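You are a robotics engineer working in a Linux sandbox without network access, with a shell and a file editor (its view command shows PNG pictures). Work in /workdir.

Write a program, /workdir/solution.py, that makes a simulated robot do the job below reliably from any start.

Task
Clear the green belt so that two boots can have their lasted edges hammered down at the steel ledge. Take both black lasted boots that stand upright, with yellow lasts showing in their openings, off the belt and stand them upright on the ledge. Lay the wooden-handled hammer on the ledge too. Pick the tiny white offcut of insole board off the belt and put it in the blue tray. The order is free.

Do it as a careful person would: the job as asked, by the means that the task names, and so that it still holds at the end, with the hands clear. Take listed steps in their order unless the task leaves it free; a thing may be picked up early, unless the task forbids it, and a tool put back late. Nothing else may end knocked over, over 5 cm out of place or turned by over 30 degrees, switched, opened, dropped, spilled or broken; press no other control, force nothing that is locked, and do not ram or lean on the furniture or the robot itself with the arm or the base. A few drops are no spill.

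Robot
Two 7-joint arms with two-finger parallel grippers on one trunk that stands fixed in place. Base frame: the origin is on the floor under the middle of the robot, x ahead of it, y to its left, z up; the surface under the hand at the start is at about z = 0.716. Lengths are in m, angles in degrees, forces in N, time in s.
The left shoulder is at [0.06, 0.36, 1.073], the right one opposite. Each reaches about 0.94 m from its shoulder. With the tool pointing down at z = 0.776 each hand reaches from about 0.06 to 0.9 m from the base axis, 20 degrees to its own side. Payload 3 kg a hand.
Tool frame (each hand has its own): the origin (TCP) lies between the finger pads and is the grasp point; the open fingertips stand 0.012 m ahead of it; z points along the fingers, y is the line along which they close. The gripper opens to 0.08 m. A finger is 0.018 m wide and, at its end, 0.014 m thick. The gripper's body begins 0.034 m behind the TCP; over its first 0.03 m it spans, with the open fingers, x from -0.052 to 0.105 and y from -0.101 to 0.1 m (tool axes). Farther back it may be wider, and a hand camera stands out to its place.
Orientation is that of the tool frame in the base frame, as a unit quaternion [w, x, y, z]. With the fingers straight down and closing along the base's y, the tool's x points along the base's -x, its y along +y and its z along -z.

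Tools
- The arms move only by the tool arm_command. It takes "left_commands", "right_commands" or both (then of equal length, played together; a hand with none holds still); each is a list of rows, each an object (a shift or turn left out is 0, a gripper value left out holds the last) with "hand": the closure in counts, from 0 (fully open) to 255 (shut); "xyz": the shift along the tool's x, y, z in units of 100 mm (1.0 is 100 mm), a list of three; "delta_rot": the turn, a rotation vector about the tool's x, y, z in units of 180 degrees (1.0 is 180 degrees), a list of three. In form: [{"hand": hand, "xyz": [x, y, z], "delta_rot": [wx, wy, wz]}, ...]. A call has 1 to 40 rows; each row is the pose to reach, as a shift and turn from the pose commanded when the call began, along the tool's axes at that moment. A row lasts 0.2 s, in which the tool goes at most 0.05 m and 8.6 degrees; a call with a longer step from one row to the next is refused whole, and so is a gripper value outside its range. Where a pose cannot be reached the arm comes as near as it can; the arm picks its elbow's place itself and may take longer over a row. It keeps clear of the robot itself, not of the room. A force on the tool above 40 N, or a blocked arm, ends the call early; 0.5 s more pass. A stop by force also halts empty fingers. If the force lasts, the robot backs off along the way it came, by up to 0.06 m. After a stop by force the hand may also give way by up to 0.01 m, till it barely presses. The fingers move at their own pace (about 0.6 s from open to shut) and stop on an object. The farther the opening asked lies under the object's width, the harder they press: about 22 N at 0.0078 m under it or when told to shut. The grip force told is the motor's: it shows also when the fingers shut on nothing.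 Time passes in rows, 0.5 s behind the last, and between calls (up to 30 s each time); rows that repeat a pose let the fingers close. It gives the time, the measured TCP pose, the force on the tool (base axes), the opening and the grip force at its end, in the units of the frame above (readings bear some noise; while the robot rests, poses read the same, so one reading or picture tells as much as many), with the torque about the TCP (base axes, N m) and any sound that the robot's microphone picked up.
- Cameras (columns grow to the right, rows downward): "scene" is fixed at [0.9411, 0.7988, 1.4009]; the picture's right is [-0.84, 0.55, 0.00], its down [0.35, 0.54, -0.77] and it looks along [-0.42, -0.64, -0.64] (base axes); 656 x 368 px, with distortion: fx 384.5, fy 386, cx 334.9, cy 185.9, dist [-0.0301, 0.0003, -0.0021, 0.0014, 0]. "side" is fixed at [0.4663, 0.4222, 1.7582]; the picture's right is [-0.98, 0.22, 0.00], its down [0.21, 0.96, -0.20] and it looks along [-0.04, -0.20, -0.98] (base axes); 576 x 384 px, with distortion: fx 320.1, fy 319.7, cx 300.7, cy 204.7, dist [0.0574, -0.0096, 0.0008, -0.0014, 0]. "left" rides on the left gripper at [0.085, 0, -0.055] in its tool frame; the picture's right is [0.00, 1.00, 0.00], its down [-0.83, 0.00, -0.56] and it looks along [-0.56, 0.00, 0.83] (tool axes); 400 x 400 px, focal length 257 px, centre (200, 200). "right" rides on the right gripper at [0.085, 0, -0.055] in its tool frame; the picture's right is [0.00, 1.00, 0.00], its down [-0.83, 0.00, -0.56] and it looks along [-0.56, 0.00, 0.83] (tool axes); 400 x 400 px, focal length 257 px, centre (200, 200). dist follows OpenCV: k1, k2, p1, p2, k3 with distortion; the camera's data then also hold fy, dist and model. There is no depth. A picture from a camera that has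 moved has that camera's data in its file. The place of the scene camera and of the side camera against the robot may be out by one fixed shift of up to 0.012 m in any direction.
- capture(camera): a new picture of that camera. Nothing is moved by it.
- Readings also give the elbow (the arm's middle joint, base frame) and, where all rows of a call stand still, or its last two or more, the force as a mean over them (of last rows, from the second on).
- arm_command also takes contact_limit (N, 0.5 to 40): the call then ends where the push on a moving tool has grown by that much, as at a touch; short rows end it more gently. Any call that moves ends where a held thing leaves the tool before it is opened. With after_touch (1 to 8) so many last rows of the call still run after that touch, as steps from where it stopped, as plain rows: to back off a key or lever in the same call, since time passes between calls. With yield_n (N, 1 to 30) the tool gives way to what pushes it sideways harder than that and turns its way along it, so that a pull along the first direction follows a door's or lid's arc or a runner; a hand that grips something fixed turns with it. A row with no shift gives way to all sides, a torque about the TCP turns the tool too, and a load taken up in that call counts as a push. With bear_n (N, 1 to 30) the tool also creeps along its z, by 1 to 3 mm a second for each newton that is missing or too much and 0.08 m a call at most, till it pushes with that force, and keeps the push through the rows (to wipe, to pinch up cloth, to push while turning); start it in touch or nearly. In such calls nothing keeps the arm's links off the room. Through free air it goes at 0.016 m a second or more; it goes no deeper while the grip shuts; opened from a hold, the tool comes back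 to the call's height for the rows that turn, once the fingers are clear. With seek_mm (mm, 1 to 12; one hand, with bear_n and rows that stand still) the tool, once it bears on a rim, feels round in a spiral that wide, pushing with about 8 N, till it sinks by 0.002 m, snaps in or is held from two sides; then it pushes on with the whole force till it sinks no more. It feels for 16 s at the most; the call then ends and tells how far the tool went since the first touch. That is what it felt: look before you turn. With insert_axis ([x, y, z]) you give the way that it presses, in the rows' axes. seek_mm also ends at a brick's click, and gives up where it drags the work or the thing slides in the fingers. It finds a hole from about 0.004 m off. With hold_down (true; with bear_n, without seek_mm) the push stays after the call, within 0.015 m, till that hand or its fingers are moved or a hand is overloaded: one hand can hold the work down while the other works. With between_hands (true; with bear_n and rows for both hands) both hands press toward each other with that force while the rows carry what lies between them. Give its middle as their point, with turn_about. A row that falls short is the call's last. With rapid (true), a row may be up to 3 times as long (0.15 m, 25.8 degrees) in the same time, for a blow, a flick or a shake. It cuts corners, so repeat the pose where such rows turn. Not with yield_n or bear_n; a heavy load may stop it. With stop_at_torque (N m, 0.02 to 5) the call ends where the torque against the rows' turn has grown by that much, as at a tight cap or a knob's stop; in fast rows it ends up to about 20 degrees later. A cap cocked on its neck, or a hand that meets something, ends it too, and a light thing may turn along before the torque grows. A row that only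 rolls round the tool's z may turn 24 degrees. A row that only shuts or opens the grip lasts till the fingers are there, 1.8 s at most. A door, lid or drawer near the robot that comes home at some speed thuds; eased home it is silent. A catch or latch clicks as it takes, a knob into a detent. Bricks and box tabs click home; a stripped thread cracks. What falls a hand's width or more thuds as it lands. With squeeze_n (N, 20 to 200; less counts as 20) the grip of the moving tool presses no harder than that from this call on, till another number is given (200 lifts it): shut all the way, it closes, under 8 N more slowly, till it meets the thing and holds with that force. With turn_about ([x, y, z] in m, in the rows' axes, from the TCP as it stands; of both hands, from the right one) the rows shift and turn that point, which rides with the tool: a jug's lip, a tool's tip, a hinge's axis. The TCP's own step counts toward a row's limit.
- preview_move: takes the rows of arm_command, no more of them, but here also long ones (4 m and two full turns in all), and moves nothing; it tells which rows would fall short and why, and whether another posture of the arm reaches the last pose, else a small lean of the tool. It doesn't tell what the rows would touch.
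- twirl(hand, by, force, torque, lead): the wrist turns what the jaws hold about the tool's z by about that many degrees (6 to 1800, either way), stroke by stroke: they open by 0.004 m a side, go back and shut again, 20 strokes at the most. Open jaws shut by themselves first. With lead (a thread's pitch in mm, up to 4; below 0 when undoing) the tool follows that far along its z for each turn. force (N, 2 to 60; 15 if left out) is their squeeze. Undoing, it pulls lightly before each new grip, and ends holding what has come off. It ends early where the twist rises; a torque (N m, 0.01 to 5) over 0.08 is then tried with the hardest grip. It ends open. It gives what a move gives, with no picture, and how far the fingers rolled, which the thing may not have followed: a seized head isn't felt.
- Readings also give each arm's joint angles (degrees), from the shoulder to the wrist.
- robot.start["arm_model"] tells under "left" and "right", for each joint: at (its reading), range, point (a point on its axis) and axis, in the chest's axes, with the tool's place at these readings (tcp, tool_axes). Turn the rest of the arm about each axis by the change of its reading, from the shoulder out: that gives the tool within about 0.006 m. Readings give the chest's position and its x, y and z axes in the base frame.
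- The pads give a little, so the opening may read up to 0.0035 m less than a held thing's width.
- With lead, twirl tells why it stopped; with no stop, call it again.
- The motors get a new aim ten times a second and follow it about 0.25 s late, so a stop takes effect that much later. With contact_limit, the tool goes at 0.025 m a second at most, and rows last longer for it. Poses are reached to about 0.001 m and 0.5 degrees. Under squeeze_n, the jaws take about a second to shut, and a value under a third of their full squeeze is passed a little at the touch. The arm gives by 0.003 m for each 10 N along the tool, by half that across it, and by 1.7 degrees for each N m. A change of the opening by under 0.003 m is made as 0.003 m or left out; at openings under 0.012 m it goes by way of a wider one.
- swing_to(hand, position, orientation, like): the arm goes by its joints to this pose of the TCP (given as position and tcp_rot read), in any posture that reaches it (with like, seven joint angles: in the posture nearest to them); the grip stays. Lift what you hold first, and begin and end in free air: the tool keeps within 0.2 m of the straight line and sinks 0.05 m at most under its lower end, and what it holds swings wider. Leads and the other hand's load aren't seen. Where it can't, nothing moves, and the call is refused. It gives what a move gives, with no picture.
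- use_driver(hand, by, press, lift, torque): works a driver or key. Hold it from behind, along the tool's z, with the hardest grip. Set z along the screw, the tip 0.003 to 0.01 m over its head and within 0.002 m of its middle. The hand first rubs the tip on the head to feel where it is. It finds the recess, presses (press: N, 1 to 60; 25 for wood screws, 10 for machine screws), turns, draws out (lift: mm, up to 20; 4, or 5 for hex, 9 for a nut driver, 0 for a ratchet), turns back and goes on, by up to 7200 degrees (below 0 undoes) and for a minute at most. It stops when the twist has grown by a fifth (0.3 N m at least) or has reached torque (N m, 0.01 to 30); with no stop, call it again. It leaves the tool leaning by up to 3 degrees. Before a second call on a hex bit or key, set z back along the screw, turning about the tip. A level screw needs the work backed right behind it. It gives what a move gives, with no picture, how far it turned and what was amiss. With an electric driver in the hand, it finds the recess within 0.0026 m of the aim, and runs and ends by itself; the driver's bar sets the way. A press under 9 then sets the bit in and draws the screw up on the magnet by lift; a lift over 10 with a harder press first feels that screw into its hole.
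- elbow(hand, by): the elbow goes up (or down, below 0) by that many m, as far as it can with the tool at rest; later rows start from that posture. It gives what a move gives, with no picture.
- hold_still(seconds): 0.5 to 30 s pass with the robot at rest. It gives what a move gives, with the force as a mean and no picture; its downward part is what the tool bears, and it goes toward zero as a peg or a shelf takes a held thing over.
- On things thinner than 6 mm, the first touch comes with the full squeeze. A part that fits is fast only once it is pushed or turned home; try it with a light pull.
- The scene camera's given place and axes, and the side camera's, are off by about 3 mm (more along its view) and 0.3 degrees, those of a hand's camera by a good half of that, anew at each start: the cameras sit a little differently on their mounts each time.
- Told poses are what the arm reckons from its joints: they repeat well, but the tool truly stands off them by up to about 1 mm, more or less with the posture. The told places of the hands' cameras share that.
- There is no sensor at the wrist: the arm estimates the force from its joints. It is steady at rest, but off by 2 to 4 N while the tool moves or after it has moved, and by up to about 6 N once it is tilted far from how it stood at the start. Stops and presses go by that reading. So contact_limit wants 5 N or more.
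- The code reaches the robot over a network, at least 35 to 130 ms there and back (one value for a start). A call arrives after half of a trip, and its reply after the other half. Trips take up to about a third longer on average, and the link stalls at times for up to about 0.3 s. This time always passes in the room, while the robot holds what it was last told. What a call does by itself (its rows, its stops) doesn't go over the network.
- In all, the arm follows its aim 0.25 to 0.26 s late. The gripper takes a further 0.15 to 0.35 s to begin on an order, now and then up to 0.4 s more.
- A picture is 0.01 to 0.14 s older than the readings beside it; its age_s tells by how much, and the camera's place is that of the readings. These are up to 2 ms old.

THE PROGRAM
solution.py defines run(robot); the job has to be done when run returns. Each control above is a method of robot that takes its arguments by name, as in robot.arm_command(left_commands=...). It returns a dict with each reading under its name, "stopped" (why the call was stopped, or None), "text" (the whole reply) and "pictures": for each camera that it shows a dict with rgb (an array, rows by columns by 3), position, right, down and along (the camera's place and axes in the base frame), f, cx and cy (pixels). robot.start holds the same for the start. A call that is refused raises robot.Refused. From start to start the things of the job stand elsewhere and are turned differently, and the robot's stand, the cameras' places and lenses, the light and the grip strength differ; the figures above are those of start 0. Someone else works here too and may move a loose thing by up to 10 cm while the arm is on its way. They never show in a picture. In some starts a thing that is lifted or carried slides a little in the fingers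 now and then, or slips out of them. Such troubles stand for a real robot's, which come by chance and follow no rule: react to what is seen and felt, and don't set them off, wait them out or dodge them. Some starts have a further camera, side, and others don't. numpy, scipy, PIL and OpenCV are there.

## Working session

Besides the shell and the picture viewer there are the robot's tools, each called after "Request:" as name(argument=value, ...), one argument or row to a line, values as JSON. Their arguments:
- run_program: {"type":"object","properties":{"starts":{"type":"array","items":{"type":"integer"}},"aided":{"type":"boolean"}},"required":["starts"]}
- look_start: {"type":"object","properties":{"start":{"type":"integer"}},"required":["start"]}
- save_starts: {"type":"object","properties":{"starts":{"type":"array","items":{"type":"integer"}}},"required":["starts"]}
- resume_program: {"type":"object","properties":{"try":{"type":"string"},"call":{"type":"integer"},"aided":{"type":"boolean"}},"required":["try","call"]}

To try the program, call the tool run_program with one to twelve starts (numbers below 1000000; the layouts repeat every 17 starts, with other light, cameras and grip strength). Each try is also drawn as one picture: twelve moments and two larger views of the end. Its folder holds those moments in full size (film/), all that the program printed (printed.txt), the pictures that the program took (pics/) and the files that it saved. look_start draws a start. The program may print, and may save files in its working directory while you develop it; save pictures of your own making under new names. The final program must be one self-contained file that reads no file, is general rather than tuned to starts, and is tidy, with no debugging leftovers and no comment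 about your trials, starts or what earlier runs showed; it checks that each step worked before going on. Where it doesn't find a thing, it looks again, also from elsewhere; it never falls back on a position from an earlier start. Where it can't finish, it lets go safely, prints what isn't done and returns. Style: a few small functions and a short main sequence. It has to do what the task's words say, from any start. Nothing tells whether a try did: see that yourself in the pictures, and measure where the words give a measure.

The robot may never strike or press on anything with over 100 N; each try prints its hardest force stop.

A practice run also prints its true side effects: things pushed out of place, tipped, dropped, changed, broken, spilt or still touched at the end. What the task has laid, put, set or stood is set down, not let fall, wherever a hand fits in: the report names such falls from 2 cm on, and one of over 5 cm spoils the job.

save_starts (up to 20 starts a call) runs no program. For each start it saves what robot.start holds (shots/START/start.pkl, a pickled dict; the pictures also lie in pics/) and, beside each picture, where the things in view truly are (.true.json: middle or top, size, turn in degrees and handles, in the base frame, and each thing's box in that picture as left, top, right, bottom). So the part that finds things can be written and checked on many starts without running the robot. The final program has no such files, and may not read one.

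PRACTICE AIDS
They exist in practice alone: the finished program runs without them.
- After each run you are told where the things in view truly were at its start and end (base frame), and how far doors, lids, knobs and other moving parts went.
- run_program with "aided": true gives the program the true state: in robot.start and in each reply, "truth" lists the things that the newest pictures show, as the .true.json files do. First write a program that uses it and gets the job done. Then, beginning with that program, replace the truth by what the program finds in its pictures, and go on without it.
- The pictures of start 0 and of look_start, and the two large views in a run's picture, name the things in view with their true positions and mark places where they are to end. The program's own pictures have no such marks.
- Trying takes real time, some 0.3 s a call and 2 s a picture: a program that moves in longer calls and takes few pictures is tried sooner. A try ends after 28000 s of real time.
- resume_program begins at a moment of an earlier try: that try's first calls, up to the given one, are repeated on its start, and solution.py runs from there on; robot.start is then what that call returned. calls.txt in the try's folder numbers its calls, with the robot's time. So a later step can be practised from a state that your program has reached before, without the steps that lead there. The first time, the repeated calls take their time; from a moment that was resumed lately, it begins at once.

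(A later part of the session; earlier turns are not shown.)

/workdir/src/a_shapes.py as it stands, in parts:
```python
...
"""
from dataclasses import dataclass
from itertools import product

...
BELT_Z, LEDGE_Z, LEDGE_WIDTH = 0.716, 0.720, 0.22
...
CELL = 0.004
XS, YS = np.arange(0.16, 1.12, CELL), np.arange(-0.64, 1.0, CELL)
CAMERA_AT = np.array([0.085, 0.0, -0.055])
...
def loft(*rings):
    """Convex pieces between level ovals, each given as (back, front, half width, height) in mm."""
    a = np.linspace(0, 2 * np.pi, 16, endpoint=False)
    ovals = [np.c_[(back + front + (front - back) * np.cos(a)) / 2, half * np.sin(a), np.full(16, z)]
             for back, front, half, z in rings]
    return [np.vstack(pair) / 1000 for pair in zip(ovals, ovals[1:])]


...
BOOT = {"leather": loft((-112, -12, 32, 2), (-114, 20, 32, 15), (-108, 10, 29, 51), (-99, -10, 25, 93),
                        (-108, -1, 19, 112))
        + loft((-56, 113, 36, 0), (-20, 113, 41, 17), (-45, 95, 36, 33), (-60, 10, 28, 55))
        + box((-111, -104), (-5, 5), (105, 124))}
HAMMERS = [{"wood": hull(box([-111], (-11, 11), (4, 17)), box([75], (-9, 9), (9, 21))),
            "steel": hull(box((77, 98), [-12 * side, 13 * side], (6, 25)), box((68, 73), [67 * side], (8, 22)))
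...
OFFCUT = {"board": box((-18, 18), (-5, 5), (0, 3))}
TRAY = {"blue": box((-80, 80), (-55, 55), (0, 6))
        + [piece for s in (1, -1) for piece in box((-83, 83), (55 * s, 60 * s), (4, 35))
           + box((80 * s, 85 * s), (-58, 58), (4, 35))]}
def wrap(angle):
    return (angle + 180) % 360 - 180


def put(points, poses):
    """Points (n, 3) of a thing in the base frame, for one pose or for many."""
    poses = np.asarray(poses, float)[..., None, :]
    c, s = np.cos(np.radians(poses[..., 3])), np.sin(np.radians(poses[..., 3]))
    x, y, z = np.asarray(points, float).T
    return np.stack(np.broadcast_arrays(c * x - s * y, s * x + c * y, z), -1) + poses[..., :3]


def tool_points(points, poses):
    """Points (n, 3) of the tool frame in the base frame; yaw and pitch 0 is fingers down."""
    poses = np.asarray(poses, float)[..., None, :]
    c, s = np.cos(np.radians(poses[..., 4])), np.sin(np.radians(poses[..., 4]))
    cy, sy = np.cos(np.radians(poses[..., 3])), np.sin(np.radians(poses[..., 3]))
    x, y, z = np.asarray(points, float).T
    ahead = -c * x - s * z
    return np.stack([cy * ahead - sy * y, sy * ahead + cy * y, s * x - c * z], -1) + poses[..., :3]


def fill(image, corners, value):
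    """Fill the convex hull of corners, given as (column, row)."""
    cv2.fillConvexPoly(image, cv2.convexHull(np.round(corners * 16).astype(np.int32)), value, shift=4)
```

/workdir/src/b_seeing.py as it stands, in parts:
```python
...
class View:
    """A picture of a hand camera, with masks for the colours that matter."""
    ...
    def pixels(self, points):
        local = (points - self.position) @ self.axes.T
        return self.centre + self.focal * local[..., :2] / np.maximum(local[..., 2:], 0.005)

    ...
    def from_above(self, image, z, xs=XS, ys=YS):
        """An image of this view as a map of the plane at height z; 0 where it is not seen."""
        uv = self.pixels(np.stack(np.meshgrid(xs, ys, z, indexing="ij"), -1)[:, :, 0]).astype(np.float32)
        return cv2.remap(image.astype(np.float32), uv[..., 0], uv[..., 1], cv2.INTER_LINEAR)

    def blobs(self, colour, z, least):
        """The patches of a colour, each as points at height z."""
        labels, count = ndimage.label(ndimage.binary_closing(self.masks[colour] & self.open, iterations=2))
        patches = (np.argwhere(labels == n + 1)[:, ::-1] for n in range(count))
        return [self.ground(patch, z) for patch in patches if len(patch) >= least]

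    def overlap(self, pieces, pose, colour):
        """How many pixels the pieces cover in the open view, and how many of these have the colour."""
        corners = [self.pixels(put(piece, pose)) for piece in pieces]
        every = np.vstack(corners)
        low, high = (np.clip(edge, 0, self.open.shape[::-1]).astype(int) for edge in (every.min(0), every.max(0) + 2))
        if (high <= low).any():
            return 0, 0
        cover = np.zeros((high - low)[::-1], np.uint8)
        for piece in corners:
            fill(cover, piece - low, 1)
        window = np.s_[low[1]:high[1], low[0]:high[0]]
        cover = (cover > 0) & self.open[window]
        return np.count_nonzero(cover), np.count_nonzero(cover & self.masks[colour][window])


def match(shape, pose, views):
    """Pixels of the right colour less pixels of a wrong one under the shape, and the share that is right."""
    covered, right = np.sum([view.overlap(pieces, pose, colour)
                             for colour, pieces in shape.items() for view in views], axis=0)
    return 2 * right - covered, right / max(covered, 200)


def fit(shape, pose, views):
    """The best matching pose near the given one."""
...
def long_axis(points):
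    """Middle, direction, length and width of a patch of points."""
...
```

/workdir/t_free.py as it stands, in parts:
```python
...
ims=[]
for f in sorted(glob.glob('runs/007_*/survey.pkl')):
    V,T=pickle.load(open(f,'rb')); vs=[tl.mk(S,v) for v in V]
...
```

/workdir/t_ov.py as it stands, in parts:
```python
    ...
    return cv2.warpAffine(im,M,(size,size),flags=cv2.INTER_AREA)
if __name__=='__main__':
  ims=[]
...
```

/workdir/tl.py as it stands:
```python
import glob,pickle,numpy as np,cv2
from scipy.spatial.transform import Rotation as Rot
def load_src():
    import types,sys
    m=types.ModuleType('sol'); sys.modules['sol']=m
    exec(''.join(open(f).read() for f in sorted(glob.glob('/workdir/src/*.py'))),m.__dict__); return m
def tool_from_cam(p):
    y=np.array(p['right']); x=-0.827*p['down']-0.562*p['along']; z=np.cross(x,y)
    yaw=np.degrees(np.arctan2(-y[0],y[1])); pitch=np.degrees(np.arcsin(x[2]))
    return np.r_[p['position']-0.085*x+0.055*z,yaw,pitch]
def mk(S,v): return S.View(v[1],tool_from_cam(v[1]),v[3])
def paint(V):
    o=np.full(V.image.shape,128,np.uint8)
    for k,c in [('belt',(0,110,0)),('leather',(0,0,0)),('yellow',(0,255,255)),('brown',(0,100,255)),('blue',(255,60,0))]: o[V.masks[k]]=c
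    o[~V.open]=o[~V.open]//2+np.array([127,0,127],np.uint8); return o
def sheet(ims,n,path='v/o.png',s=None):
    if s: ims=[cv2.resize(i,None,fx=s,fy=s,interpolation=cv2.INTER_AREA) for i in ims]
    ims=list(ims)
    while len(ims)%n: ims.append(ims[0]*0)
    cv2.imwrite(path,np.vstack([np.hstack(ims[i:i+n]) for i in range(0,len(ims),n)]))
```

```bash
cd /workdir; cat > src/c_finding.py <<'E'
# ---------------------------------------------------------------- finding

LEAST_MATCH = {"boot": 0.82, "hammer": 0.65, "tray": 0.55}
OFFCUT_RIM = np.array([(x, y, 0) for x in range(-24, 25, 6) for y in (-11, 11)]
                      + [(x, y, 0) for x in (-24, 24) for y in (-5, 0, 5)]) / 1000


@dataclass(eq=False)
class Thing:
    name: str
    shape: dict
    pose: np.ndarray

    @property
    def pieces(self):
        return [piece for pieces in self.shape.values() for piece in pieces]

    @property
    def footprint(self):
        """Points that cover the underside, in the thing's own frame."""
        mask = np.zeros((51, 51), np.uint8)
        for piece in self.pieces:
            fill(mask, piece[:, :2] / 0.006 + 25, 1)
        rows, columns = np.nonzero(mask)
        return np.c_[columns - 25, rows - 25, 0 * rows] * 0.006


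def fitted(name, shapes, seed_groups, views):
    """The things that match from these groups of seed poses, the best first and each only once."""
    found = []
    for seeds in seed_groups:
        ranked = sorted(product(shapes, seeds), key=lambda guess: -match(*guess, views)[0])
        for shape, seed in ranked[:2]:
            pose, (score, _) = fit(shape, seed, views)
            if max(match(shape, pose, [view])[1] for view in views) > LEAST_MATCH[name]:
                found.append((score, Thing(name, shape, pose)))
    things = []
    for _, thing in sorted(found, key=lambda pair: -pair[0]):
        if all(np.linalg.norm(thing.pose[:2] - other.pose[:2]) > 0.06 for other in things):
            things.append(thing)
    return things


def seeds_round(point, along, yaws, edge):
    """Poses of a thing that has this point at that place along its axis."""
    z = LEDGE_Z if point[0] < edge else BELT_Z
    return [np.r_[put([[-along, 0, 0]], [*point[:2], z, yaw])[0], yaw] for yaw in yaws]


def find_boots(views, edge):
    """Upright boots, sought round each yellow last."""
    lasts = [patch.mean(axis=0) for view in views for patch in view.blobs("yellow", BELT_Z + 0.1, 100)]
    boots = fitted("boot", [BOOT], [seeds_round(last, -0.055, range(0, 360, 20), edge) for last in lasts], views)
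    return [boot for boot in boots if max(match(LAST, boot.pose, [view])[1] for view in views) > 0.45]


def find_hammers(views, edge):
    handles = [long_axis(patch) for view in views for patch in view.blobs("brown", BELT_Z + 0.015, 150)]
    return fitted("hammer", HAMMERS, [seeds_round(middle, -0.018, (yaw, yaw + 180), edge)
                                      for middle, yaw, _, _ in handles], views)


def find_trays(views, edge):
    middles = [patch.mean(axis=0) for view in views for patch in view.blobs("blue", LEDGE_Z + 0.015, 600)]
    return fitted("tray", [TRAY], [seeds_round(middle, 0, range(0, 180, 15), edge) for middle in middles
                                   if edge - LEDGE_WIDTH < middle[0] < edge + 0.2], views)


def light_patches(view):
    """Small patches that stand out from a plain ground, each as pose, length and width."""
    xs, ys = np.arange(XS[0], XS[-1], 0.001), np.arange(YS[0], YS[-1], 0.001)
    red = view.from_above(np.clip(view.image[..., 0], 1, 255), BELT_Z + 0.002, xs, ys)
    seen = view.from_above(view.open, BELT_Z + 0.002, xs, ys) > 0.99
    ground = cv2.medianBlur(red.astype(np.uint8), 41).astype(np.float32)
    labels, _ = ndimage.label(seen & (red > 1.3 * ground + 6))
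    for label, window in enumerate(ndimage.find_objects(labels), 1):
        patch, light = labels[window] == label, (red - ground)[window]
        if 200 < patch.sum() < 1200:
            core = np.argwhere(patch & (light > 0.5 * np.percentile(light[patch], 80)))
            middle, yaw, length, width = long_axis((core + [w.start for w in window]) * 0.001 + [xs[0], ys[0]])
            pose = np.r_[middle, BELT_Z, yaw]
            rim = cells(put(OFFCUT_RIM, pose), xs, ys)
            around = red[rim][seen[rim]]
            if len(around) > 12 and np.median(red[window][patch]) > 1.2 * np.percentile(around, 85):
                yield pose, length, width


def find_offcuts(views):
    """Light patches of the offcut's size, the truest first."""
    sized = [(np.hypot((length - 0.036) / 0.005, (width - 0.0102) / 0.0028), pose)
             for view in views for pose, length, width in light_patches(view)]
    return [Thing("offcut", OFFCUT, pose) for error, pose in sorted(sized, key=lambda pair: pair[0]) if error < 1]


def find_edge(views):
    """The x at which the steel ledge gives way to the belt."""
    xs, steps = np.arange(0.25, 0.8, 0.001), []
    for view in views:
        belt = view.from_above(view.masks["belt"] & view.open, LEDGE_Z, xs)
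        steel = view.from_above(view.masks["steel"] & ~view.masks["leather"] & view.open, LEDGE_Z, xs)
        step = (ndimage.uniform_filter1d(belt, 30, axis=0, origin=-15)
                + ndimage.uniform_filter1d(steel, 30, axis=0, origin=14))
        steps += list(xs[step.argmax(axis=0)][step.max(axis=0) > 1.8])
    return np.median(steps) - 0.002 if len(steps) > 50 else None


def still_there(thing, view, correct=True):
    """Whether the view shows the thing about where it was; its pose is then corrected."""
    if thing.name == "offcut":
        poses = [other.pose for other in find_offcuts([view])]
    else:
        pose, (_, share) = fit(thing.shape, thing.pose, [view])
        poses = [pose] * int(share > LEAST_MATCH[thing.name] - 0.1)
    for pose in poses:
        change = np.r_[pose[:2] - thing.pose[:2], 0, wrap(2 * (pose[3] - thing.pose[3])) / 2]
        if np.linalg.norm(change[:2]) < 0.02 and abs(change[3]) < 12:
            thing.pose = thing.pose + change * correct
            return True
    return False


class Scene:
    """What a set of views shows: the things of the job, the bare steel and the height of all else."""

    def __init__(self, views, edge):
        self.edge = edge
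        self.boots = find_boots(views, edge)[:2]
        self.hammer, self.tray, self.offcut = (next(iter(found), None) for found in (
            find_hammers(views, edge), find_trays(views, edge), find_offcuts(views)))
        self.things = [thing for thing in (*self.boots, self.hammer, self.tray, self.offcut) if thing]
        self.ledge = np.outer((XS > edge - LEDGE_WIDTH) & (XS < edge), np.ones(len(YS), bool))
        plain = np.max([view.from_above(view.plain_steel(), LEDGE_Z) for view in views], axis=0) > 0.9
        labels, _ = ndimage.label(plain & self.ledge)
        self.bare = (labels > 0) & (np.bincount(labels.ravel())[labels] > 600)
        shown = np.max([view.from_above(view.beside(self.things), LEDGE_Z) for view in views], axis=0) > 0.9
        clutter = shown & ~self.bare & ndimage.binary_erosion(self.ledge, iterations=2)
        # A thing that is not known is taken to be as high as it is wide.
        width = ndimage.maximum_filter(2 * CELL * ndimage.distance_transform_edt(clutter), 15)
        self.clutter = np.where(clutter, LEDGE_Z + np.minimum(width, 0.11), 0)

    def heights(self, without):
        """The top of all but one thing, widened a little, over the ground."""
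        others = np.max([self.clutter] + [height_map(thing) for thing in self.things if thing is not without], axis=0)
        ground = np.where(ndimage.binary_dilation(self.ledge), LEDGE_Z, BELT_Z)
        return np.maximum(ndimage.maximum_filter(others, 5), ground)

    def on_ledge(self, thing):
        xs = put(thing.footprint, thing.pose)[:, 0]
        return self.edge - LEDGE_WIDTH - 0.008 < xs.min() and xs.max() < self.edge + 0.008

    def in_tray(self, thing):
        return self.tray is not None and bool(np.all(np.abs(local(thing.pose[:3], self.tray.pose)[:2]) < (0.08, 0.055)))

    def misplaced(self):
        """The things that are yet to be moved, the tallest first."""
        return ([thing for thing in (*self.boots, self.hammer) if thing and not self.on_ledge(thing)]
                + [thing for thing in (self.offcut,) if thing and not self.in_tray(thing)])

    def missing(self):
        return ["boot"] * (2 - len(self.boots)) + [
            name for name in ("hammer", "tray", "offcut") if getattr(self, name) is None]


def height_map(thing):
    layers = np.zeros((len(thing.pieces), len(XS), len(YS)), np.float32)
    for layer, piece in zip(layers, thing.pieces):
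        points = put(piece, thing.pose)
        fill(layer, (points[:, 1::-1] - [YS[0], XS[0]]) / CELL, points[:, 2].max())
    return layers.max(axis=0)


E
python - <<'E'
s=open('src/a_shapes.py').read()
s=s.replace('''HAMMERS = ''','''LAST = {"yellow": loft((-88, -22, 11, 99), (-88, -22, 11, 100))}
HAMMERS = ''')
s=s.replace('''def tool_points(''','''def local(points, pose):
    """Points of the base frame in the frame of a thing."""
    return put(np.atleast_2d(points) - pose[:3], [0, 0, 0, -pose[3]]).reshape(np.shape(points))


def cells(points, xs=XS, ys=YS):
    """The index of points in a map."""
    return tuple(np.clip(np.rint((points[..., k] - grid[0]) / (grid[1] - grid[0])).astype(int), 0, len(grid) - 1)
                 for k, grid in enumerate((xs, ys)))


def tool_points(''')
s=s.replace("from dataclasses import dataclass\n","from collections import Counter\nfrom dataclasses import dataclass\n")
open('src/a_shapes.py','w').write(s)
s=open('src/b_seeing.py').read()
s=s.replace('''    def overlap(self''','''    def plain_steel(self):
        """The pixels that are smooth and grey."""
        grey = np.log(cv2.GaussianBlur(self.image.mean(axis=2), (0, 0), 0.8) + 8)
        coloured = np.any([self.masks[colour] for colour in ("leather", "belt", "blue", "wood")], axis=0)
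        return (np.hypot(*np.gradient(grey)) < 0.05) & ~coloured & self.open

    def beside(self, things):
        """The pixels that lie well off these things."""
        cover = np.zeros(self.open.shape, np.uint8)
        for thing in things:
            for piece in thing.pieces:
                fill(cover, self.pixels(put(piece, thing.pose)), 1)
        return ~ndimage.binary_dilation(cover, iterations=8) & self.open

    def overlap(self''')
open('src/b_seeing.py','w').write(s)
E
cat > src/d_arm.py <<'E'
# ---------------------------------------------------------------- the arms

TRAVEL_Z = 0.96
PARKED = {"left": (0.46, 0.58, 1.1, 0, 0), "right": (0.46, -0.36, 1.1, 0, 0)}


def orientation(pose):
    return (Rotation.from_euler("z", pose[3], degrees=True) * Rotation.from_matrix(np.diag([-1.0, 1, -1]))
            * Rotation.from_euler("y", pose[4], degrees=True))


def at_height(pose, z):
    return np.r_[pose[:2], z, pose[3:]]


def counts(opening):
    return int(round(255 * (1 - opening / 0.08)))


class Arm:
    def __init__(self, robot, side):
        self.robot, self.side = robot, side
        self.sign = 1 if side == "left" else -1
        self.shoulder = np.array([0.06, 0.36 * self.sign, 1.073])
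        self.read(robot.start)

    def read(self, reply):
        self.stopped, self.opening = reply.get("stopped") or "", reply[self.side + "_width"]
        self.turn = Rotation.from_quat(np.roll(reply[self.side + "_tcp_rot"], -1))
        x, y, _ = self.turn.as_matrix().T
        angles = np.degrees([np.arctan2(-y[0], y[1]), np.arcsin(x[2])])
        self.pose = self.unwound(np.r_[reply[self.side + "_position"], angles])

    def easiest_yaw(self, poses):
        """The yaw at which the wrist is in the middle of its range."""
        return np.degrees(np.arctan2(poses[..., 1] - self.shoulder[1], poses[..., 0] - self.shoulder[0])) - 45 * self.sign

    def unwound(self, poses):
        """The same poses, with the yaw counted the way the wrist has to turn."""
        poses = np.array(poses, float)
        poses[..., 3] = self.easiest_yaw(poses) + wrap(poses[..., 3] - self.easiest_yaw(poses))
        return poses

    def strain(self, poses):
        """0 for poses in easy reach, rising to 1 at the limits of the arm, and infinite beyond."""
        flange, ahead = np.moveaxis(tool_points([[0, 0, -0.207], [0, 0, 0.793]], poses) - self.shoulder, -2, 0)
        along = np.sum(flange * (ahead - flange), axis=-1)
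        wrist = np.hypot(along, np.sqrt(np.sum(flange ** 2, axis=-1) - along ** 2) - 0.088)
        roll = np.abs(poses[..., 3] - self.easiest_yaw(poses))
        worst = np.max([(wrist - 0.67) / 0.042, (0.275 - wrist) / 0.035, (roll - 120) / 28,
                        (np.abs(poses[..., 1]) - 0.66) / 0.07, 0 * roll], axis=0)
        return np.where(worst < 1, worst ** 2, np.inf)

    def command(self, rows, **options):
        self.read(self.robot.arm_command(**{self.side + "_commands": rows}, **options))

    def go(self, target, step=0.04, opening=None, **options):
        """Move straight to the pose, at most a step a row. True if the tool got there."""
        start, way = self.pose, np.asarray(target, float) - self.pose
        count = int(np.ceil(max(np.linalg.norm(way[:3]) / step, np.hypot(*way[3:]) / 7, 1)))
        poses = start + np.outer(np.arange(1, count + 1) / count, way)
        hand = {} if opening is None else {"hand": counts(opening)}
        for part in np.array_split(poses, -(-count // 24)):
            back = self.turn.inv()
            self.command([{"xyz": list(10 * back.apply(pose[:3] - self.pose[:3])),
                           "delta_rot": list((back * orientation(pose)).as_rotvec() / np.pi), **hand}
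                          for pose in part], **options)
            off = self.pose - part[-1]
            if self.stopped or np.linalg.norm(off[:3]) > 0.005 or np.hypot(wrap(off[3]), off[4]) > 1.5:
                print("   .. short", self.side, self.pose.round(3), part[-1].round(3), self.stopped[:90])  # DEV
                return False
        return True

    def feel_down(self, pose, step):
        """Go down toward the pose till something bears. Tells how far above the pose that was."""
        for _ in range(4):
            before = self.pose[2]
            if self.go(pose, step, contact_limit=5) or self.dropped():
                break
            if before - self.pose[2] < 0.0015 or self.pose[2] - pose[2] < 0.002:
                break
        return self.pose[2] - pose[2]

    def grip(self, opening, **options):
        self.command([{"hand": counts(opening)}], **options)

    def dropped(self):
        return "left the tool" in self.stopped

    def rise(self):
        if self.pose[2] < TRAVEL_Z - 0.01:
            self.go(at_height(self.pose, min(self.pose[2] + 0.05, TRAVEL_Z)), 0.012)
            self.go(at_height(self.pose, TRAVEL_Z))

    def park(self):
        self.rise()
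        if np.linalg.norm(self.pose[:3] - PARKED[self.side][:3]) > 0.01:
            self.go(PARKED[self.side], opening=0.08)

    def look(self):
        return View(self.robot.capture(camera=self.side)["pictures"][self.side], self.pose, self.opening)

    def look_from(self, x, y, z, pitch):
        """A view with the camera at this place."""
        self.go(np.r_[[x, y, z] - tool_points([CAMERA_AT], [0, 0, 0, 0, pitch])[0], 0, pitch], opening=0.08)
        return self.look()


E
cat > src/e_planning.py <<'E'
# ---------------------------------------------------------------- planning

@dataclass(frozen=True)
class Grip:
    """A way to hold a thing, in its own frame."""
    along: float
    tip_height: float
    turn: float
    opening: float
    held_width: tuple
    cost: float
    pitch: float = 0

    def tool_pose(self, poses):
        poses = np.asarray(poses, float)
        pitch = np.radians(self.pitch)
        height = self.tip_height + 0.012 * np.cos(pitch) + 0.009 * abs(np.sin(pitch))
        yaw = poses[..., 3:] + self.turn
        return np.concatenate([put([[self.along, 0, height]], poses)[..., 0, :], yaw, 0 * yaw + self.pitch], -1)


GRIPS = {
    "boot": [Grip(-0.022, 0.080, 0, 0.08, (0.024, 0.056), 0)],
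    "hammer": [Grip(0.052, height, 0, opening, (0.014, 0.028), cost)
               for height, opening, cost in ((0.0035, 0.05, 0), (0.0035, 0.036, 1), (0.007, 0.05, 1.5))],
    "offcut": [Grip(0, 0, turn, opening, (0.005, 0.016), cost + abs(turn) / 20)
               for opening, cost in ((0.032, 0), (0.022, 1)) for turn in (0, -15, 15)]
    + [Grip(0, 0, 90, 0.052, (0.03, 0.04), 2.5)],
}
PITCHES = (0, -10, 10, 18, 26, 34)
HEADROOM = {"boot": 0.025, "hammer": 0.03, "offcut": 0.014}
PALM = np.array(list(product(np.linspace(-0.045, 0.105, 9), np.linspace(-0.101, 0.101, 11), [-0.034]))
                + list(product((-0.06, 0.12), np.linspace(-0.11, 0.11, 12), [-0.064])))


@dataclass
class Plan:
    arm: Arm
    thing: Thing
    grip: Grip
    place: np.ndarray
    via: np.ndarray = None

    @property
    def grasp(self):
        return self.arm.unwound(self.grip.tool_pose(self.thing.pose))

    @property
    def key(self):
        return self.thing.name, self.arm.side, self.grip


def hand_points(opening):
    """The underside of the hand in the tool frame."""
    fingers = [(x, side * (opening / 2 + y), z) for x in (-0.009, 0.009) for side in (1, -1)
               for y, z in ((0, 0.012), (0.014, 0.012), (0.022, -0.012))]
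    return np.vstack([fingers, PALM])


def gap(points, heights):
    """The least height of the points over the map."""
    return np.min(points[..., 2] - heights[cells(points)], axis=-1)


def pose_cost(arm, poses, opening, heights, ground):
    """How awkward it is to come down to these poses, for the arm and among the things."""
    strain = np.max([arm.strain(poses + [0, 0, up, 0, 0]) for up in (0, 0.06, 0.13, 0.2)], axis=0)
    room = gap(tool_points(hand_points(opening), poses), np.where(heights > ground + 0.001, heights, 0))
    return 2 * strain + (poses[..., 4] / 20) ** 2 + np.where(room > -0.002, 150 * np.maximum(0.01 - room, 0), np.inf)


def ledge_spots(scene, thing):
    """Poses in which the thing lies on bare steel, and their costs."""
    room = CELL * ndimage.distance_transform_edt(scene.bare)
    middles = [(XS[i], YS[j]) for i, j in np.argwhere(room > 0.025) if i % 2 == 0 and j % 3 == 0]
    poses = np.array([(x, y, LEDGE_Z, yaw) for x, y in middles for yaw in range(0, 360, 10)]).reshape(-1, 4)
    for points in (thing.footprint[::25], thing.footprint):
        spare = room[cells(put(points, poses))].min(axis=-1)
        poses, spare = poses[spare > 0.006], spare[spare > 0.006]
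    costs = 200 * np.maximum(0.026 - spare, 0)
    if thing.name == "boot" and not any(map(scene.on_ledge, scene.boots)):
        # The first boot goes to the far end of the bare stretch, to leave room for the second.
        nearest = put(thing.footprint, poses)[..., 1].min(axis=-1)
        costs += 30 * (nearest.max(initial=-1) - nearest)
    best = np.argsort(costs)[:1500]
    return poses[best], costs[best]


def tray_places(tray, grip):
    """Tool poses that lay the offcut on the tray's floor, and their costs."""
    options = list(product((0, -0.025, 0.025), (0, -0.012, 0.012), range(0, 360, 20), PITCHES))
    places = [replace(grip, pitch=pitch).tool_pose(np.r_[put([[x, y, 0.0055]], tray.pose)[0], yaw])
              for x, y, yaw, pitch in options]
    return np.array(places), np.array([30 * np.hypot(x, y) + abs(pitch - grip.pitch) / 20 for x, y, _, pitch in options])


def best_route(plan, heights):
    """The cost of the easiest way from the grasp to the place, and the pose it goes by, at the height it needs."""
    start, end = at_height(plan.grasp, plan.place[2]), plan.place
    vias = np.array([start + (end - start) * [part, part, 0, turn, turn] + [dx, dy, 0, 0, 0] for part, turn, dx, dy
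                     in product((0, 0.5, 1), (0, 0.5, 1), (0, 0.07, 0.14), (0, -0.07, 0.07))])[:, None]
    steps = np.linspace(0, 1, 18)[:, None]
    poses = np.concatenate([start + (vias - start) * steps, vias + (end - vias) * steps], axis=1)
    cargo = local(put(plan.thing.footprint[::3], plan.thing.pose), plan.grasp)
    room = np.minimum(gap(put(cargo, poses[..., :4]), heights), gap(tool_points(PALM, poses), heights)).min(axis=1)
    lifts = np.maximum(HEADROOM[plan.thing.name] - room, 0.015)
    poses[..., 2] += lifts[:, None]
    length = np.linalg.norm(np.diff(poses[..., :4], axis=1) * [1, 1, 0, 0.002], axis=-1).sum(axis=1)
    costs = 50 * lifts + 2 * length + plan.arm.strain(poses).max(axis=1)
    best = np.argmin(costs)
    return costs[best], poses[best, len(steps)]


def best_plan(scene, thing, arms, failures):
    """The cost of the easiest plan to move the thing, and that plan."""
    if thing.name == "offcut" and scene.tray is None:
        return np.inf, None
    heights, own = scene.heights(without=thing), height_map(thing)
    spots, spot_costs = (None, None) if thing.name == "offcut" else ledge_spots(scene, thing)
    options = []
    for arm, grip, flip, pitch in product(arms, GRIPS[thing.name], (0, 180), PITCHES):
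        grip = replace(grip, turn=grip.turn + flip, pitch=pitch)
        trial = Plan(arm, thing, grip, None)
        cost = grip.cost + 3 * failures[trial.key] + pose_cost(arm, trial.grasp, grip.opening, heights, thing.pose[2])
        if np.isinf(cost) or gap(tool_points(PALM, trial.grasp), own) < 0:
            continue
        places, costs = tray_places(scene.tray, grip) if spots is None else (grip.tool_pose(spots), spot_costs)
        places = arm.unwound(places)
        costs = (cost + costs + np.abs(places[:, 3] - trial.grasp[3]) / 300
                 + pose_cost(arm, places, grip.opening, heights, LEDGE_Z + 0.006 * (spots is None)))
        options += [(costs[k], replace(trial, place=places[k])) for k in np.argsort(costs)[:6] if np.isfinite(costs[k])]
    routed = [(np.inf, None)]
    for cost, plan in sorted(options, key=lambda option: option[0])[:24]:
        route_cost, plan.via = best_route(plan, heights)
        routed.append((cost + route_cost, plan))
    return min(routed, key=lambda option: option[0])


def next_plan(scene, arms, failures):
    """The easiest plan for the first kind of thing that can be moved now."""
    for _, things in groupby(scene.misplaced(), key=lambda thing: thing.name):
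        cost, plan = min((best_plan(scene, thing, arms, failures) for thing in things), key=lambda option: option[0])
        if np.isfinite(cost):
            print("PLAN %.1f" % cost, plan.key, plan.thing.pose.round(3), "grasp", plan.grasp.round(3), "via", plan.via.round(3), "place", plan.place.round(3))  # DEV
            return plan
    return None


E
cat > src/f_job.py <<'E'
# ---------------------------------------------------------------- the job

ROUNDS = 20
# Places of the camera (x, y, z, pitch): the usual ones, then more for what these do not show.
LOOKOUTS = [
    {"right": [(0.36, -0.2, 1.22, 15), (0.36, 0.12, 1.22, 15), (0.58, -0.05, 1.17, 5)],
     "left": [(0.56, 0.42, 1.2, 5), (0.36, 0.55, 1.22, 15)]},
    {"right": [(0.6, -0.3, 1.15, 10), (0.48, -0.05, 1.1, 20), (0.68, 0.08, 1.15, 15)],
     "left": [(0.48, 0.25, 1.1, 20), (0.7, 0.35, 1.15, 15), (0.58, 0.62, 1.15, 15)]},
]


def survey(arms):
    """Look over the ledge and the belt, from more places if something is not found."""
    views, scene = [], None
    for lookouts in LOOKOUTS:
        for arm, other in (arms, arms[::-1]):
            other.park()
            arm.rise()
            views += [arm.look_from(*lookout) for lookout in lookouts[arm.side]]
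        edge = find_edge(views)
        scene = None if edge is None else Scene(views, edge)
        if scene: print("SCENE %.3f" % edge, *["%s %s" % (t.name, t.pose.round(3)) for t in scene.things])  # DEV
        if scene and not scene.missing():
            break
    for arm in arms:
        arm.park()
    return scene


def approach(plan):
    """Bring the open fingers round the thing, looking on the way. False if it has moved or is out of reach."""
    arm, thing = plan.arm, plan.thing
    if not arm.go(at_height(plan.grasp, TRAVEL_Z), opening=plan.grip.opening) or not still_there(thing, arm.look()):
        return False
    if not arm.go(plan.grasp + [0, 0, 0.055, 0, 0], 0.02) or not still_there(thing, arm.look()):
        return False
    if not arm.go(plan.grasp + [0, 0, 0.053, 0, 0]) or arm.feel_down(plan.grasp + [0, 0, 0.004, 0, 0], 0.003) > 0.003:
        return False
    if plan.grip.tip_height == 0:
        arm.feel_down(plan.grasp - [0, 0, 0.004, 0, 0], 0.001)
        print("   touch", (arm.pose - plan.grasp).round(4))  # DEV
        arm.go(arm.pose + [0, 0, 0.0007, 0, 0])
    else:
        arm.feel_down(plan.grasp, 0.0015)
    return still_there(thing, arm.look(), correct=False)


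def holds(plan):
    least, most = plan.grip.held_width
    return not plan.arm.dropped() and least < plan.arm.opening < most


def carry(plan, start, end):
    """Lift the thing and take it by the planned way to over the end pose."""
    z = plan.via[2]
    return all(plan.arm.go(pose, step) and holds(plan)
               for pose, step in ((at_height(start, z), 0.008), (plan.via, 0.02), (at_height(end, z), 0.02)))


def set_down(plan, pose):
    """Lower the thing till it is borne. False if that happens well above the pose, or it is lost."""
    early = plan.arm.feel_down(pose + [0, 0, 0.015, 0, 0], 0.003) > 0.003
    if not early and holds(plan):
        plan.arm.feel_down(pose - [0, 0, 0.008, 0, 0], 0.0015)
        print("   set", (plan.arm.pose - pose).round(4))  # DEV
    return not early and holds(plan)


def move(plan, tray):
    """Carry out the plan; what cannot be set down in its place is taken back. False if the plan is a poor one."""
    arm = plan.arm
    if not approach(plan):
        print("   approach failed")  # DEV
        return not arm.stopped
    arm.grip(0, squeeze_n=20 if plan.thing.name == "offcut" else 200)
    start, gripped = arm.pose, holds(plan)
    print("   grip", arm.opening, gripped)  # DEV
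    placed = (gripped and carry(plan, start, plan.place)
              and (plan.thing.name != "offcut" or still_there(tray, arm.look())) and set_down(plan, plan.place))
    blocked = gripped and not placed and holds(plan)
    print("   placed", placed, "blocked", blocked, arm.opening)  # DEV
    if blocked and carry(plan, arm.pose, start):
        set_down(plan, start)
    arm.grip(plan.grip.opening)
    return gripped and not blocked


def run(robot):
    arms = [Arm(robot, "right"), Arm(robot, "left")]
    failures = Counter()
    scene = survey(arms)
    for _ in range(ROUNDS):
        plan = scene and next_plan(scene, arms, failures)
        if not plan:
            break
        if not move(plan, scene.tray):
            failures[plan.key] += 1
        plan.arm.rise()
        scene = survey(arms)
    undone = ["ledge not found"] if scene is None else (
        [f"{name} not found" for name in scene.missing()] + [f"{thing.name} not in place" for thing in scene.misplaced()])
    print("Not done: " + ", ".join(undone) if undone else "Done.")
E
sed -i 's/^from dataclasses import dataclass/from dataclasses import dataclass, replace/; s/^from itertools import product/from itertools import groupby, product/' src/a_shapes.py
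cat > build.sh <<'E'
#!/bin/bash
# ./build.sh dev | clean
cd /workdir
if [ "$1" = clean ]; then cat src/*.py | grep -v '# DEV$' > solution.py; else cat src/*.py > solution.py; [ -f dev_tail.py ] && cat dev_tail.py >> solution.py; fi
python -m py_compile solution.py && wc -l solution.py
E
chmod +x build.sh
cat > t_plan.py <<'E'
import tl,pickle,glob,numpy as np,time,cv2,types
from collections import Counter
S=tl.load_src(); np.set_printoptions(suppress=True,linewidth=200)
st=pickle.load(open('shots/0/start.pkl','rb')); rb=types.SimpleNamespace(start=st)
arms=[S.Arm(rb,'right'),S.Arm(rb,'left')]
def draw(sc,old):
    h=sc.heights(None); o=np.clip((h-0.716)*1500+40,0,255).astype(np.uint8); o=np.dstack([o]*3); o[sc.bare]=(120,90,60)
    o=cv2.resize(o,None,fx=2,fy=2,interpolation=cv2.INTER_NEAREST)
    for p in old:
        pts=np.array([p[0],p[1],p[2]])[:,:2]; px=((pts[:,::-1]-[S.YS[0],S.XS[0]])/S.CELL*2).astype(np.int32)
        cv2.polylines(o,[px],False,(0,255,0) if p[3]=='left' else (0,0,255))
        fp=((p[4][:,1::-1]-[S.YS[0],S.XS[0]])/S.CELL*2).astype(np.int32); cv2.polylines(o,[cv2.convexHull(fp)],True,(0,255,255))
    return o[20:380,100:]
def simulate(sc):
    old=[]
    for k in range(4):
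        p=S.next_plan(sc,arms,Counter())
        if not p: print('NO PLAN',[t.name for t in sc.misplaced()]); break
        th=p.thing; old.append((p.grasp,p.via,p.place,p.arm.side,S.put(th.footprint,th.pose)))
        yaw=p.place[3]-p.grip.turn; th.pose=np.r_[S.put([[-p.grip.along,0,0]],[*p.place[:2],S.LEDGE_Z,yaw])[0],yaw]
        sc.bare&=S.height_map(th)==0
    return old
if __name__=='__main__':
  ims=[]
  for f in sorted(glob.glob('runs/007_*/survey.pkl')):
    V,T=pickle.load(open(f,'rb')); vs=[tl.mk(S,v) for v in V]
    t0=time.time(); sc=S.Scene(vs,S.find_edge(vs)); t1=time.time(); print(f,sc.missing())
    old=simulate(sc); print('  %.1f %.1f s'%(t1-t0,time.time()-t1))
    ims.append(draw(sc,old))
  tl.sheet(ims,3,s=0.75)
E
python t_plan.py | sed 's/Grip(along=//; s/tip_height=//; s/held_width=([^)]*), //; s/opening=//; s/cost=//; s/  */ /g' | cut -c1-220
```

```text
runs/007_start17/survey.pkl []
PLAN 3.9 ('boot', 'left', -0.022, 0.08, turn=180, 0.08, 0, pitch=0)) [ 0.578 0.508 0.716 99.75 ] grasp [ 0.582 0.486 0.808 -80.25 0. ] via [ 0.582 0.486 0.837 -80.25 0. ] place [ 0.394 0.651 0.812 -130. 0. ]
PLAN 1.8 ('boot', 'left', -0.022, 0.08, turn=180, 0.08, 0, pitch=0)) [ 0.613 0.289 0.716 160.33 ] grasp [ 0.634 0.281 0.808 -19.67 0. ] via [ 0.634 0.281 0.837 -19.67 0. ] place [ 0.427 0.325 0.812 -60. 0. ]
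PLAN 2.9 ('offcut', 'left', 0, 0, turn=180, 0.032, 0.0, pitch=0)) [ 0.767 0.194 0.716 -152.222] grasp [ 0.767 0.194 0.728 27.778 0. ] via [ 0.483 0.103 0.781 20. 0. ] place [ 0.413 0.103 0.737 20. 0. ]
NO PLAN ['hammer']
 2.3 4.6 s
runs/007_start19/survey.pkl []
PLAN 3.8 ('boot', 'left', -0.022, 0.08, turn=180, 0.08, 0, pitch=0)) [ 0.638 0.457 0.716 21.94 ] grasp [ 0.617 0.449 0.808 -158.06 0. ] via [ 0.617 0.449 0.837 -158.06 0. ] place [ 0.349 0.649 0.812 -120. 0. ]
PLAN 2.7 ('boot', 'left', -0.022, 0.08, turn=0, 0.08, 0, pitch=0)) [ 0.543 0.229 0.716 259.41 ] grasp [ 0.547 0.251 0.808 -100.59 0. ] via [ 0.547 0.251 0.845 -100.59 0. ] place [ 0.392 -0.042 0.812 -90. 0. ]
PLAN 4.9 ('hammer', 'left', 0.052, 0.0035, turn=0, 0.05, 0, pitch=0)) [ 0.754 -0.007 0.716 -176.121] grasp [ 0.702 -0.01 0.731 -176.121 0. ] via [ 0.452 0.127 0.774 -110. 0. ] place [ 0.382 0.127 0.735 -110. 0. ]
PLAN 5.3 ('offcut', 'left', 0, 0, turn=180, 0.032, 0.0, pitch=0)) [ 0.758 0.105 0.716 121.187] grasp [ 0.758 0.105 0.728 -58.813 0. ] via [ 0.758 0.105 0.781 -58.813 0. ] place [ 0.365 0.309 0.739 -20. 10. ]
 2.6 3.8 s
runs/007_start20/survey.pkl []
PLAN 3.7 ('boot', 'left', -0.022, 0.08, turn=0, 0.08, 0, pitch=0)) [ 0.568 0.435 0.716 31.84 ] grasp [ 0.55 0.423 0.808 31.84 0. ] via [ 0.55 0.423 0.837 31.84 0. ] place [ 0.346 0.651 0.812 50. 0. ]
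PLAN 2.2 ('boot', 'left', -0.022, 0.08, turn=0, 0.08, 0, pitch=0)) [ 0.577 0.22 0.716 333.44 ] grasp [ 0.558 0.23 0.808 -26.56 0. ] via [ 0.558 0.23 0.837 -26.56 0. ] place [ 0.396 0.498 0.812 -100. 0. ]
PLAN 4.0 ('hammer', 'left', 0.052, 0.0035, turn=0, 0.05, 0, pitch=0)) [ 0.638 -0.042 0.716 27.74 ] grasp [ 0.684 -0.018 0.731 27.74 0. ] via [ 0.684 -0.018 0.766 27.74 0. ] place [ 0.376 -0.164 0.735 -90. 0. ]
PLAN 3.8 ('offcut', 'left', 0, 0, turn=0, 0.032, 0.0, pitch=10)) [ 0.73 0.105 0.716 48.011] grasp [ 0.73 0.105 0.729 48.011 10. ] via [ 0.73 0.105 0.782 48.011 10. ] place [ 0.328 0.174 0.739 -0. 10. ]
 2.3 5.9 s
runs/007_start22/survey.pkl []
PLAN 4.0 ('boot', 'left', -0.022, 0.08, turn=180, 0.08, 0, pitch=0)) [ 0.63 0.469 0.716 27.98 ] grasp [ 0.611 0.459 0.808 -152.02 0. ] via [ 0.611 0.459 0.837 -152.02 0. ] place [ 0.349 0.637 0.812 -120. 0. ]
PLAN 2.3 ('boot', 'left', -0.022, 0.08, turn=180, 0.08, 0, pitch=0)) [ 0.576 0.28 0.716 189.51 ] grasp [0.597 0.283 0.808 9.51 0. ] via [ 0.396 0.474 0.837 80. 0. ] place [ 0.396 0.474 0.812 80. 0. ]
PLAN 5.9 ('hammer', 'right', 0.052, 0.0035, turn=180, 0.05, 0, pitch=10)) [ 0.738 -0.094 0.716 122.357] grasp [ 0.71 -0.05 0.733 -57.643 10. ] via [ 0.71 -0.05 0.767 -57.643 10. ] place [ 0.383 -0.115 0.737 80. 10. ]
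PLAN 4.0 ('offcut', 'right', 0, 0, turn=0, 0.022, 1.0, pitch=0)) [ 0.497 0.078 0.716 103.785] grasp [ 0.497 0.078 0.728 103.785 0. ] via [ 0.497 0.078 0.781 103.785 0. ] place [ 0.34 0.161 0.737 100. 0. ]
 2.1 4.1 s
runs/007_start23/survey.pkl []
PLAN 3.9 ('boot', 'left', -0.022, 0.08, turn=180, 0.08, 0, pitch=0)) [ 0.594 0.476 0.716 52.18 ] grasp [ 0.581 0.458 0.808 -127.82 0. ] via [ 0.581 0.458 0.837 -127.82 0. ] place [ 0.397 0.637 0.812 -120. 0. ]
PLAN 2.0 ('boot', 'left', -0.022, 0.08, turn=0, 0.08, 0, pitch=0)) [ 0.705 0.234 0.716 314.84 ] grasp [ 0.69 0.249 0.808 -45.16 0. ] via [ 0.69 0.249 0.837 -45.16 0. ] place [ 0.416 0.437 0.812 -70. 0. ]
PLAN 2.4 ('hammer', 'left', 0.052, 0.0035, turn=180, 0.05, 0, pitch=0)) [ 0.73 -0.006 0.716 84.427] grasp [ 0.735 0.045 0.731 -95.573 0. ] via [ 0.735 0.045 0.766 -95.573 0. ] place [ 0.44 0.048 0.735 -90. 0. ]
PLAN 2.7 ('offcut', 'right', 0, 0, turn=0, 0.032, 0.0, pitch=0)) [ 0.619 0.087 0.716 61.461] grasp [ 0.619 0.087 0.728 61.461 0. ] via [ 0.371 0.198 0.781 60. 0. ] place [ 0.371 0.198 0.737 60. 0. ]
 2.1 7.2 s
runs/007_start24/survey.pkl []
PLAN 4.4 ('boot', 'left', -0.022, 0.08, turn=180, 0.08, 0, pitch=0)) [ 0.592 0.544 0.716 132.42 ] grasp [ 0.606 0.528 0.808 -47.58 0. ] via [ 0.606 0.528 0.837 -47.58 0. ] place [ 0.379 0.673 0.812 -60. 0. ]
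PLAN 2.5 ('boot', 'left', -0.022, 0.08, turn=0, 0.08, 0, pitch=0)) [0.665 0.361 0.716 8.72 ] grasp [0.643 0.358 0.808 8.72 0. ] via [0.643 0.358 0.837 8.72 0. ] place [ 0.396 0.474 0.812 -100. 0. ]
PLAN 5.5 ('hammer', 'left', 0.052, 0.0035, turn=0, 0.05, 0, pitch=0)) [ 0.728 0.023 0.716 -171.588] grasp [ 0.676 0.015 0.731 -171.588 0. ] via [ 0.676 0.015 0.767 -171.588 0. ] place [ 0.383 -0.115 0.735 -100. 0. ]
PLAN 3.0 ('offcut', 'right', 0, 0, turn=0, 0.032, 0.0, pitch=0)) [ 0.524 0.139 0.716 101.925] grasp [ 0.524 0.139 0.728 101.925 0. ] via [ 0.524 0.139 0.781 101.925 0. ] place [ 0.374 0.213 0.737 100. 0. ]
 2.2 5.0 s
runs/007_start27/survey.pkl []
PLAN 4.0 ('boot', 'left', -0.022, 0.08, turn=180, 0.08, 0, pitch=0)) [ 0.633 0.46 0.716 152.9 ] grasp [ 0.653 0.45 0.808 -27.1 0. ] via [ 0.653 0.45 0.837 -27.1 0. ] place [ 0.427 0.637 0.812 -60. 0. ]
PLAN 1.9 ('boot', 'left', -0.022, 0.08, turn=180, 0.08, 0, pitch=0)) [ 0.61 0.201 0.716 74.55 ] grasp [ 0.604 0.179 0.808 -105.45 0. ] via [ 0.604 0.179 0.837 -105.45 0. ] place [ 0.436 0.406 0.812 -80. 0. ]
PLAN 2.2 ('hammer', 'right', 0.052, 0.0035, turn=0, 0.05, 0, pitch=0)) [ 0.626 -0.123 0.716 46.017] grasp [ 0.662 -0.086 0.731 46.017 0. ] via [ 0.662 -0.086 0.766 46.017 0. ] place [ 0.439 0.047 0.735 100. 0. ]
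PLAN 3.7 ('offcut', 'left', 0, 0, turn=180, 0.032, 0.0, pitch=10)) [ 0.73 0.136 0.716 -139.088] grasp [ 0.73 0.136 0.729 40.912 10. ] via [ 0.495 0.141 0.782 40.912 10. ] place [ 0.355 0.211 0.739 20. 10. ]
 3.1 6.4 s
runs/007_start28/survey.pkl []
PLAN 3.5 ('boot', 'left', -0.022, 0.08, turn=0, 0.08, 0, pitch=0)) [ 0.56 0.531 0.716 34.33 ] grasp [ 0.542 0.518 0.808 34.33 0. ] via [ 0.444 0.585 0.837 42.165 0. ] place [ 0.346 0.651 0.812 50. 0. ]
PLAN 2.4 ('boot', 'left', -0.022, 0.08, turn=0, 0.08, 0, pitch=0)) [0.721 0.301 0.716 1.83 ] grasp [0.699 0.3 0.808 1.83 0. ] via [0.699 0.3 0.837 1.83 0. ] place [ 0.396 0.498 0.812 -100. 0. ]
PLAN 4.9 ('hammer', 'left', 0.052, 0.0035, turn=0, 0.05, 0, pitch=0)) [ 0.797 0.093 0.716 -174.529] grasp [ 0.745 0.088 0.731 -174.529 0. ] via [ 0.745 0.088 0.774 -174.529 0. ] place [ 0.375 -0.187 0.735 -100. 0. ]
PLAN 2.9 ('offcut', 'right', 0, 0, turn=0, 0.032, 0.0, pitch=0)) [ 0.675 -0.066 0.716 93.654] grasp [ 0.675 -0.066 0.728 93.654 0. ] via [ 0.675 -0.066 0.781 93.654 0. ] place [ 0.366 0.104 0.737 100. 0. ]
 2.7 6.6 s
runs/007_start29/survey.pkl []
PLAN 4.2 ('boot', 'left', -0.022, 0.08, turn=0, 0.08, 0, pitch=0)) [ 0.569 0.507 0.716 303.39 ] grasp [ 0.557 0.525 0.808 -56.61 0. ] via [ 0.557 0.525 0.837 -56.61 0. ] place [ 0.379 0.687 0.812 -120. 0. ]
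PLAN 2.4 ('boot', 'left', -0.022, 0.08, turn=0, 0.08, 0, pitch=0)) [ 0.553 0.272 0.716 215.51 ] grasp [ 0.571 0.285 0.808 -144.49 0. ] via [ 0.481 0.461 0.837 -110. 0. ] place [ 0.392 0.497 0.812 -110. 0. ]
PLAN 2.3 ('hammer', 'right', 0.052, 0.0035, turn=0, 0.05, 0, pitch=0)) [ 0.657 0.018 0.716 -176.555] grasp [ 0.605 0.015 0.731 183.445 0. ] via [ 0.605 0.015 0.766 183.445 0. ] place [ 0.366 0.093 0.735 110. 0. ]
PLAN 2.9 ('offcut', 'right', 0, 0, turn=0, 0.032, 0.0, pitch=0)) [ 0.609 0.126 0.716 147.519] grasp [ 0.609 0.126 0.728 147.519 0. ] via [ 0.609 0.126 0.781 147.519 0. ] place [ 0.306 0.28 0.737 160. 0. ]
 2.8 9.2 s
runs/007_start30/survey.pkl []
PLAN 3.9 ('boot', 'left', -0.022, 0.08, turn=0, 0.08, 0, pitch=0)) [ 0.602 0.504 0.716 337.3 ] grasp [ 0.581 0.512 0.808 -22.7 0. ] via [ 0.46 0.582 0.837 13.65 0. ] place [ 0.338 0.651 0.812 50. 0. ]
PLAN 2.2 ('boot', 'left', -0.022, 0.08, turn=180, 0.08, 0, pitch=0)) [ 0.557 0.277 0.716 108.75 ] grasp [ 0.564 0.256 0.808 -71.25 0. ] via [ 0.564 0.256 0.837 -71.25 0. ] place [ 0.4 0.058 0.812 -90. 0. ]
PLAN 3.2 ('hammer', 'left', 0.052, 0.0035, turn=180, 0.05, 0, pitch=0)) [ 0.651 -0.051 0.716 134.312] grasp [ 0.615 -0.014 0.731 -45.688 0. ] via [ 0.577 0.157 0.766 -62.844 0. ] place [ 0.399 0.467 0.735 -80. 0. ]
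PLAN 7.4 ('offcut', 'left', 0, 0, turn=180, 0.032, 0.0, pitch=10)) [ 0.748 0.244 0.716 -152.331] grasp [ 0.748 0.244 0.729 27.669 10. ] via [ 0.748 0.244 0.782 27.669 10. ] place [ 0.317 0.27 0.74 -20. 18. ]
 2.8 5.1 s
runs/007_start31/survey.pkl []
PLAN 4.1 ('boot', 'left', -0.022, 0.08, turn=180, 0.08, 0, pitch=0)) [ 0.54 0.609 0.716 122.76 ] grasp [ 0.551 0.59 0.808 -57.24 0. ] via [ 0.551 0.59 0.837 -57.24 0. ] place [ 0.379 0.685 0.812 -60. 0. ]
PLAN 1.7 ('boot', 'left', -0.022, 0.08, turn=0, 0.08, 0, pitch=0)) [ 0.554 0.332 0.716 271.45 ] grasp [ 0.553 0.354 0.808 -88.55 0. ] via [ 0.553 0.354 0.837 -88.55 0. ] place [ 0.396 0.486 0.812 -100. 0. ]
PLAN 4.9 ('hammer', 'left', 0.052, 0.0035, turn=0, 0.05, 0, pitch=0)) [ 0.757 0.128 0.716 -175.148] grasp [ 0.705 0.124 0.731 -175.148 0. ] via [ 0.54 0.004 0.766 -132.574 0. ] place [ 0.376 -0.116 0.735 -90. 0. ]
PLAN 2.9 ('offcut', 'right', 0, 0, turn=0, 0.032, 0.0, pitch=0)) [ 0.578 -0.001 0.716 148.063] grasp [ 0.578 -0.001 0.728 148.063 0. ] via [ 0.578 -0.001 0.781 148.063 0. ] place [ 0.337 0.229 0.737 140. 0. ]
 2.1 8.3 s
runs/007_start33/survey.pkl []
PLAN 4.0 ('boot', 'left', -0.022, 0.08, turn=180, 0.08, 0, pitch=0)) [ 0.644 0.556 0.716 101.83 ] grasp [ 0.648 0.534 0.808 -78.17 0. ] via [ 0.648 0.534 0.837 -78.17 0. ] place [ 0.422 0.639 0.812 -50. 0. ]
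PLAN 2.7 ('boot', 'left', -0.022, 0.08, turn=180, 0.08, 0, pitch=0)) [ 0.678 0.26 0.716 10.67 ] grasp [ 0.657 0.256 0.808 -169.33 0. ] via [ 0.522 0.104 0.837 -124.665 0. ] place [ 0.452 0.034 0.812 -80. 0. ]
PLAN 5.0 ('hammer', 'left', 0.052, 0.0035, turn=0, 0.05, 0, pitch=-10)) [ 0.793 0.101 0.716 -172.51 ] grasp [ 0.742 0.094 0.733 -172.51 -10. ] via [ 0.742 0.164 0.77 -172.51 -10. ] place [ 0.41 0.501 0.737 70. -10. ]
PLAN 3.2 ('offcut', 'right', 0, 0, turn=0, 0.032, 0.0, pitch=0)) [ 0.686 -0.075 0.716 94.089] grasp [ 0.686 -0.075 0.728 94.089 0. ] via [ 0.575 0.206 0.781 97.044 0. ] place [ 0.435 0.276 0.737 100. 0. ]
 2.4 5.4 s
```

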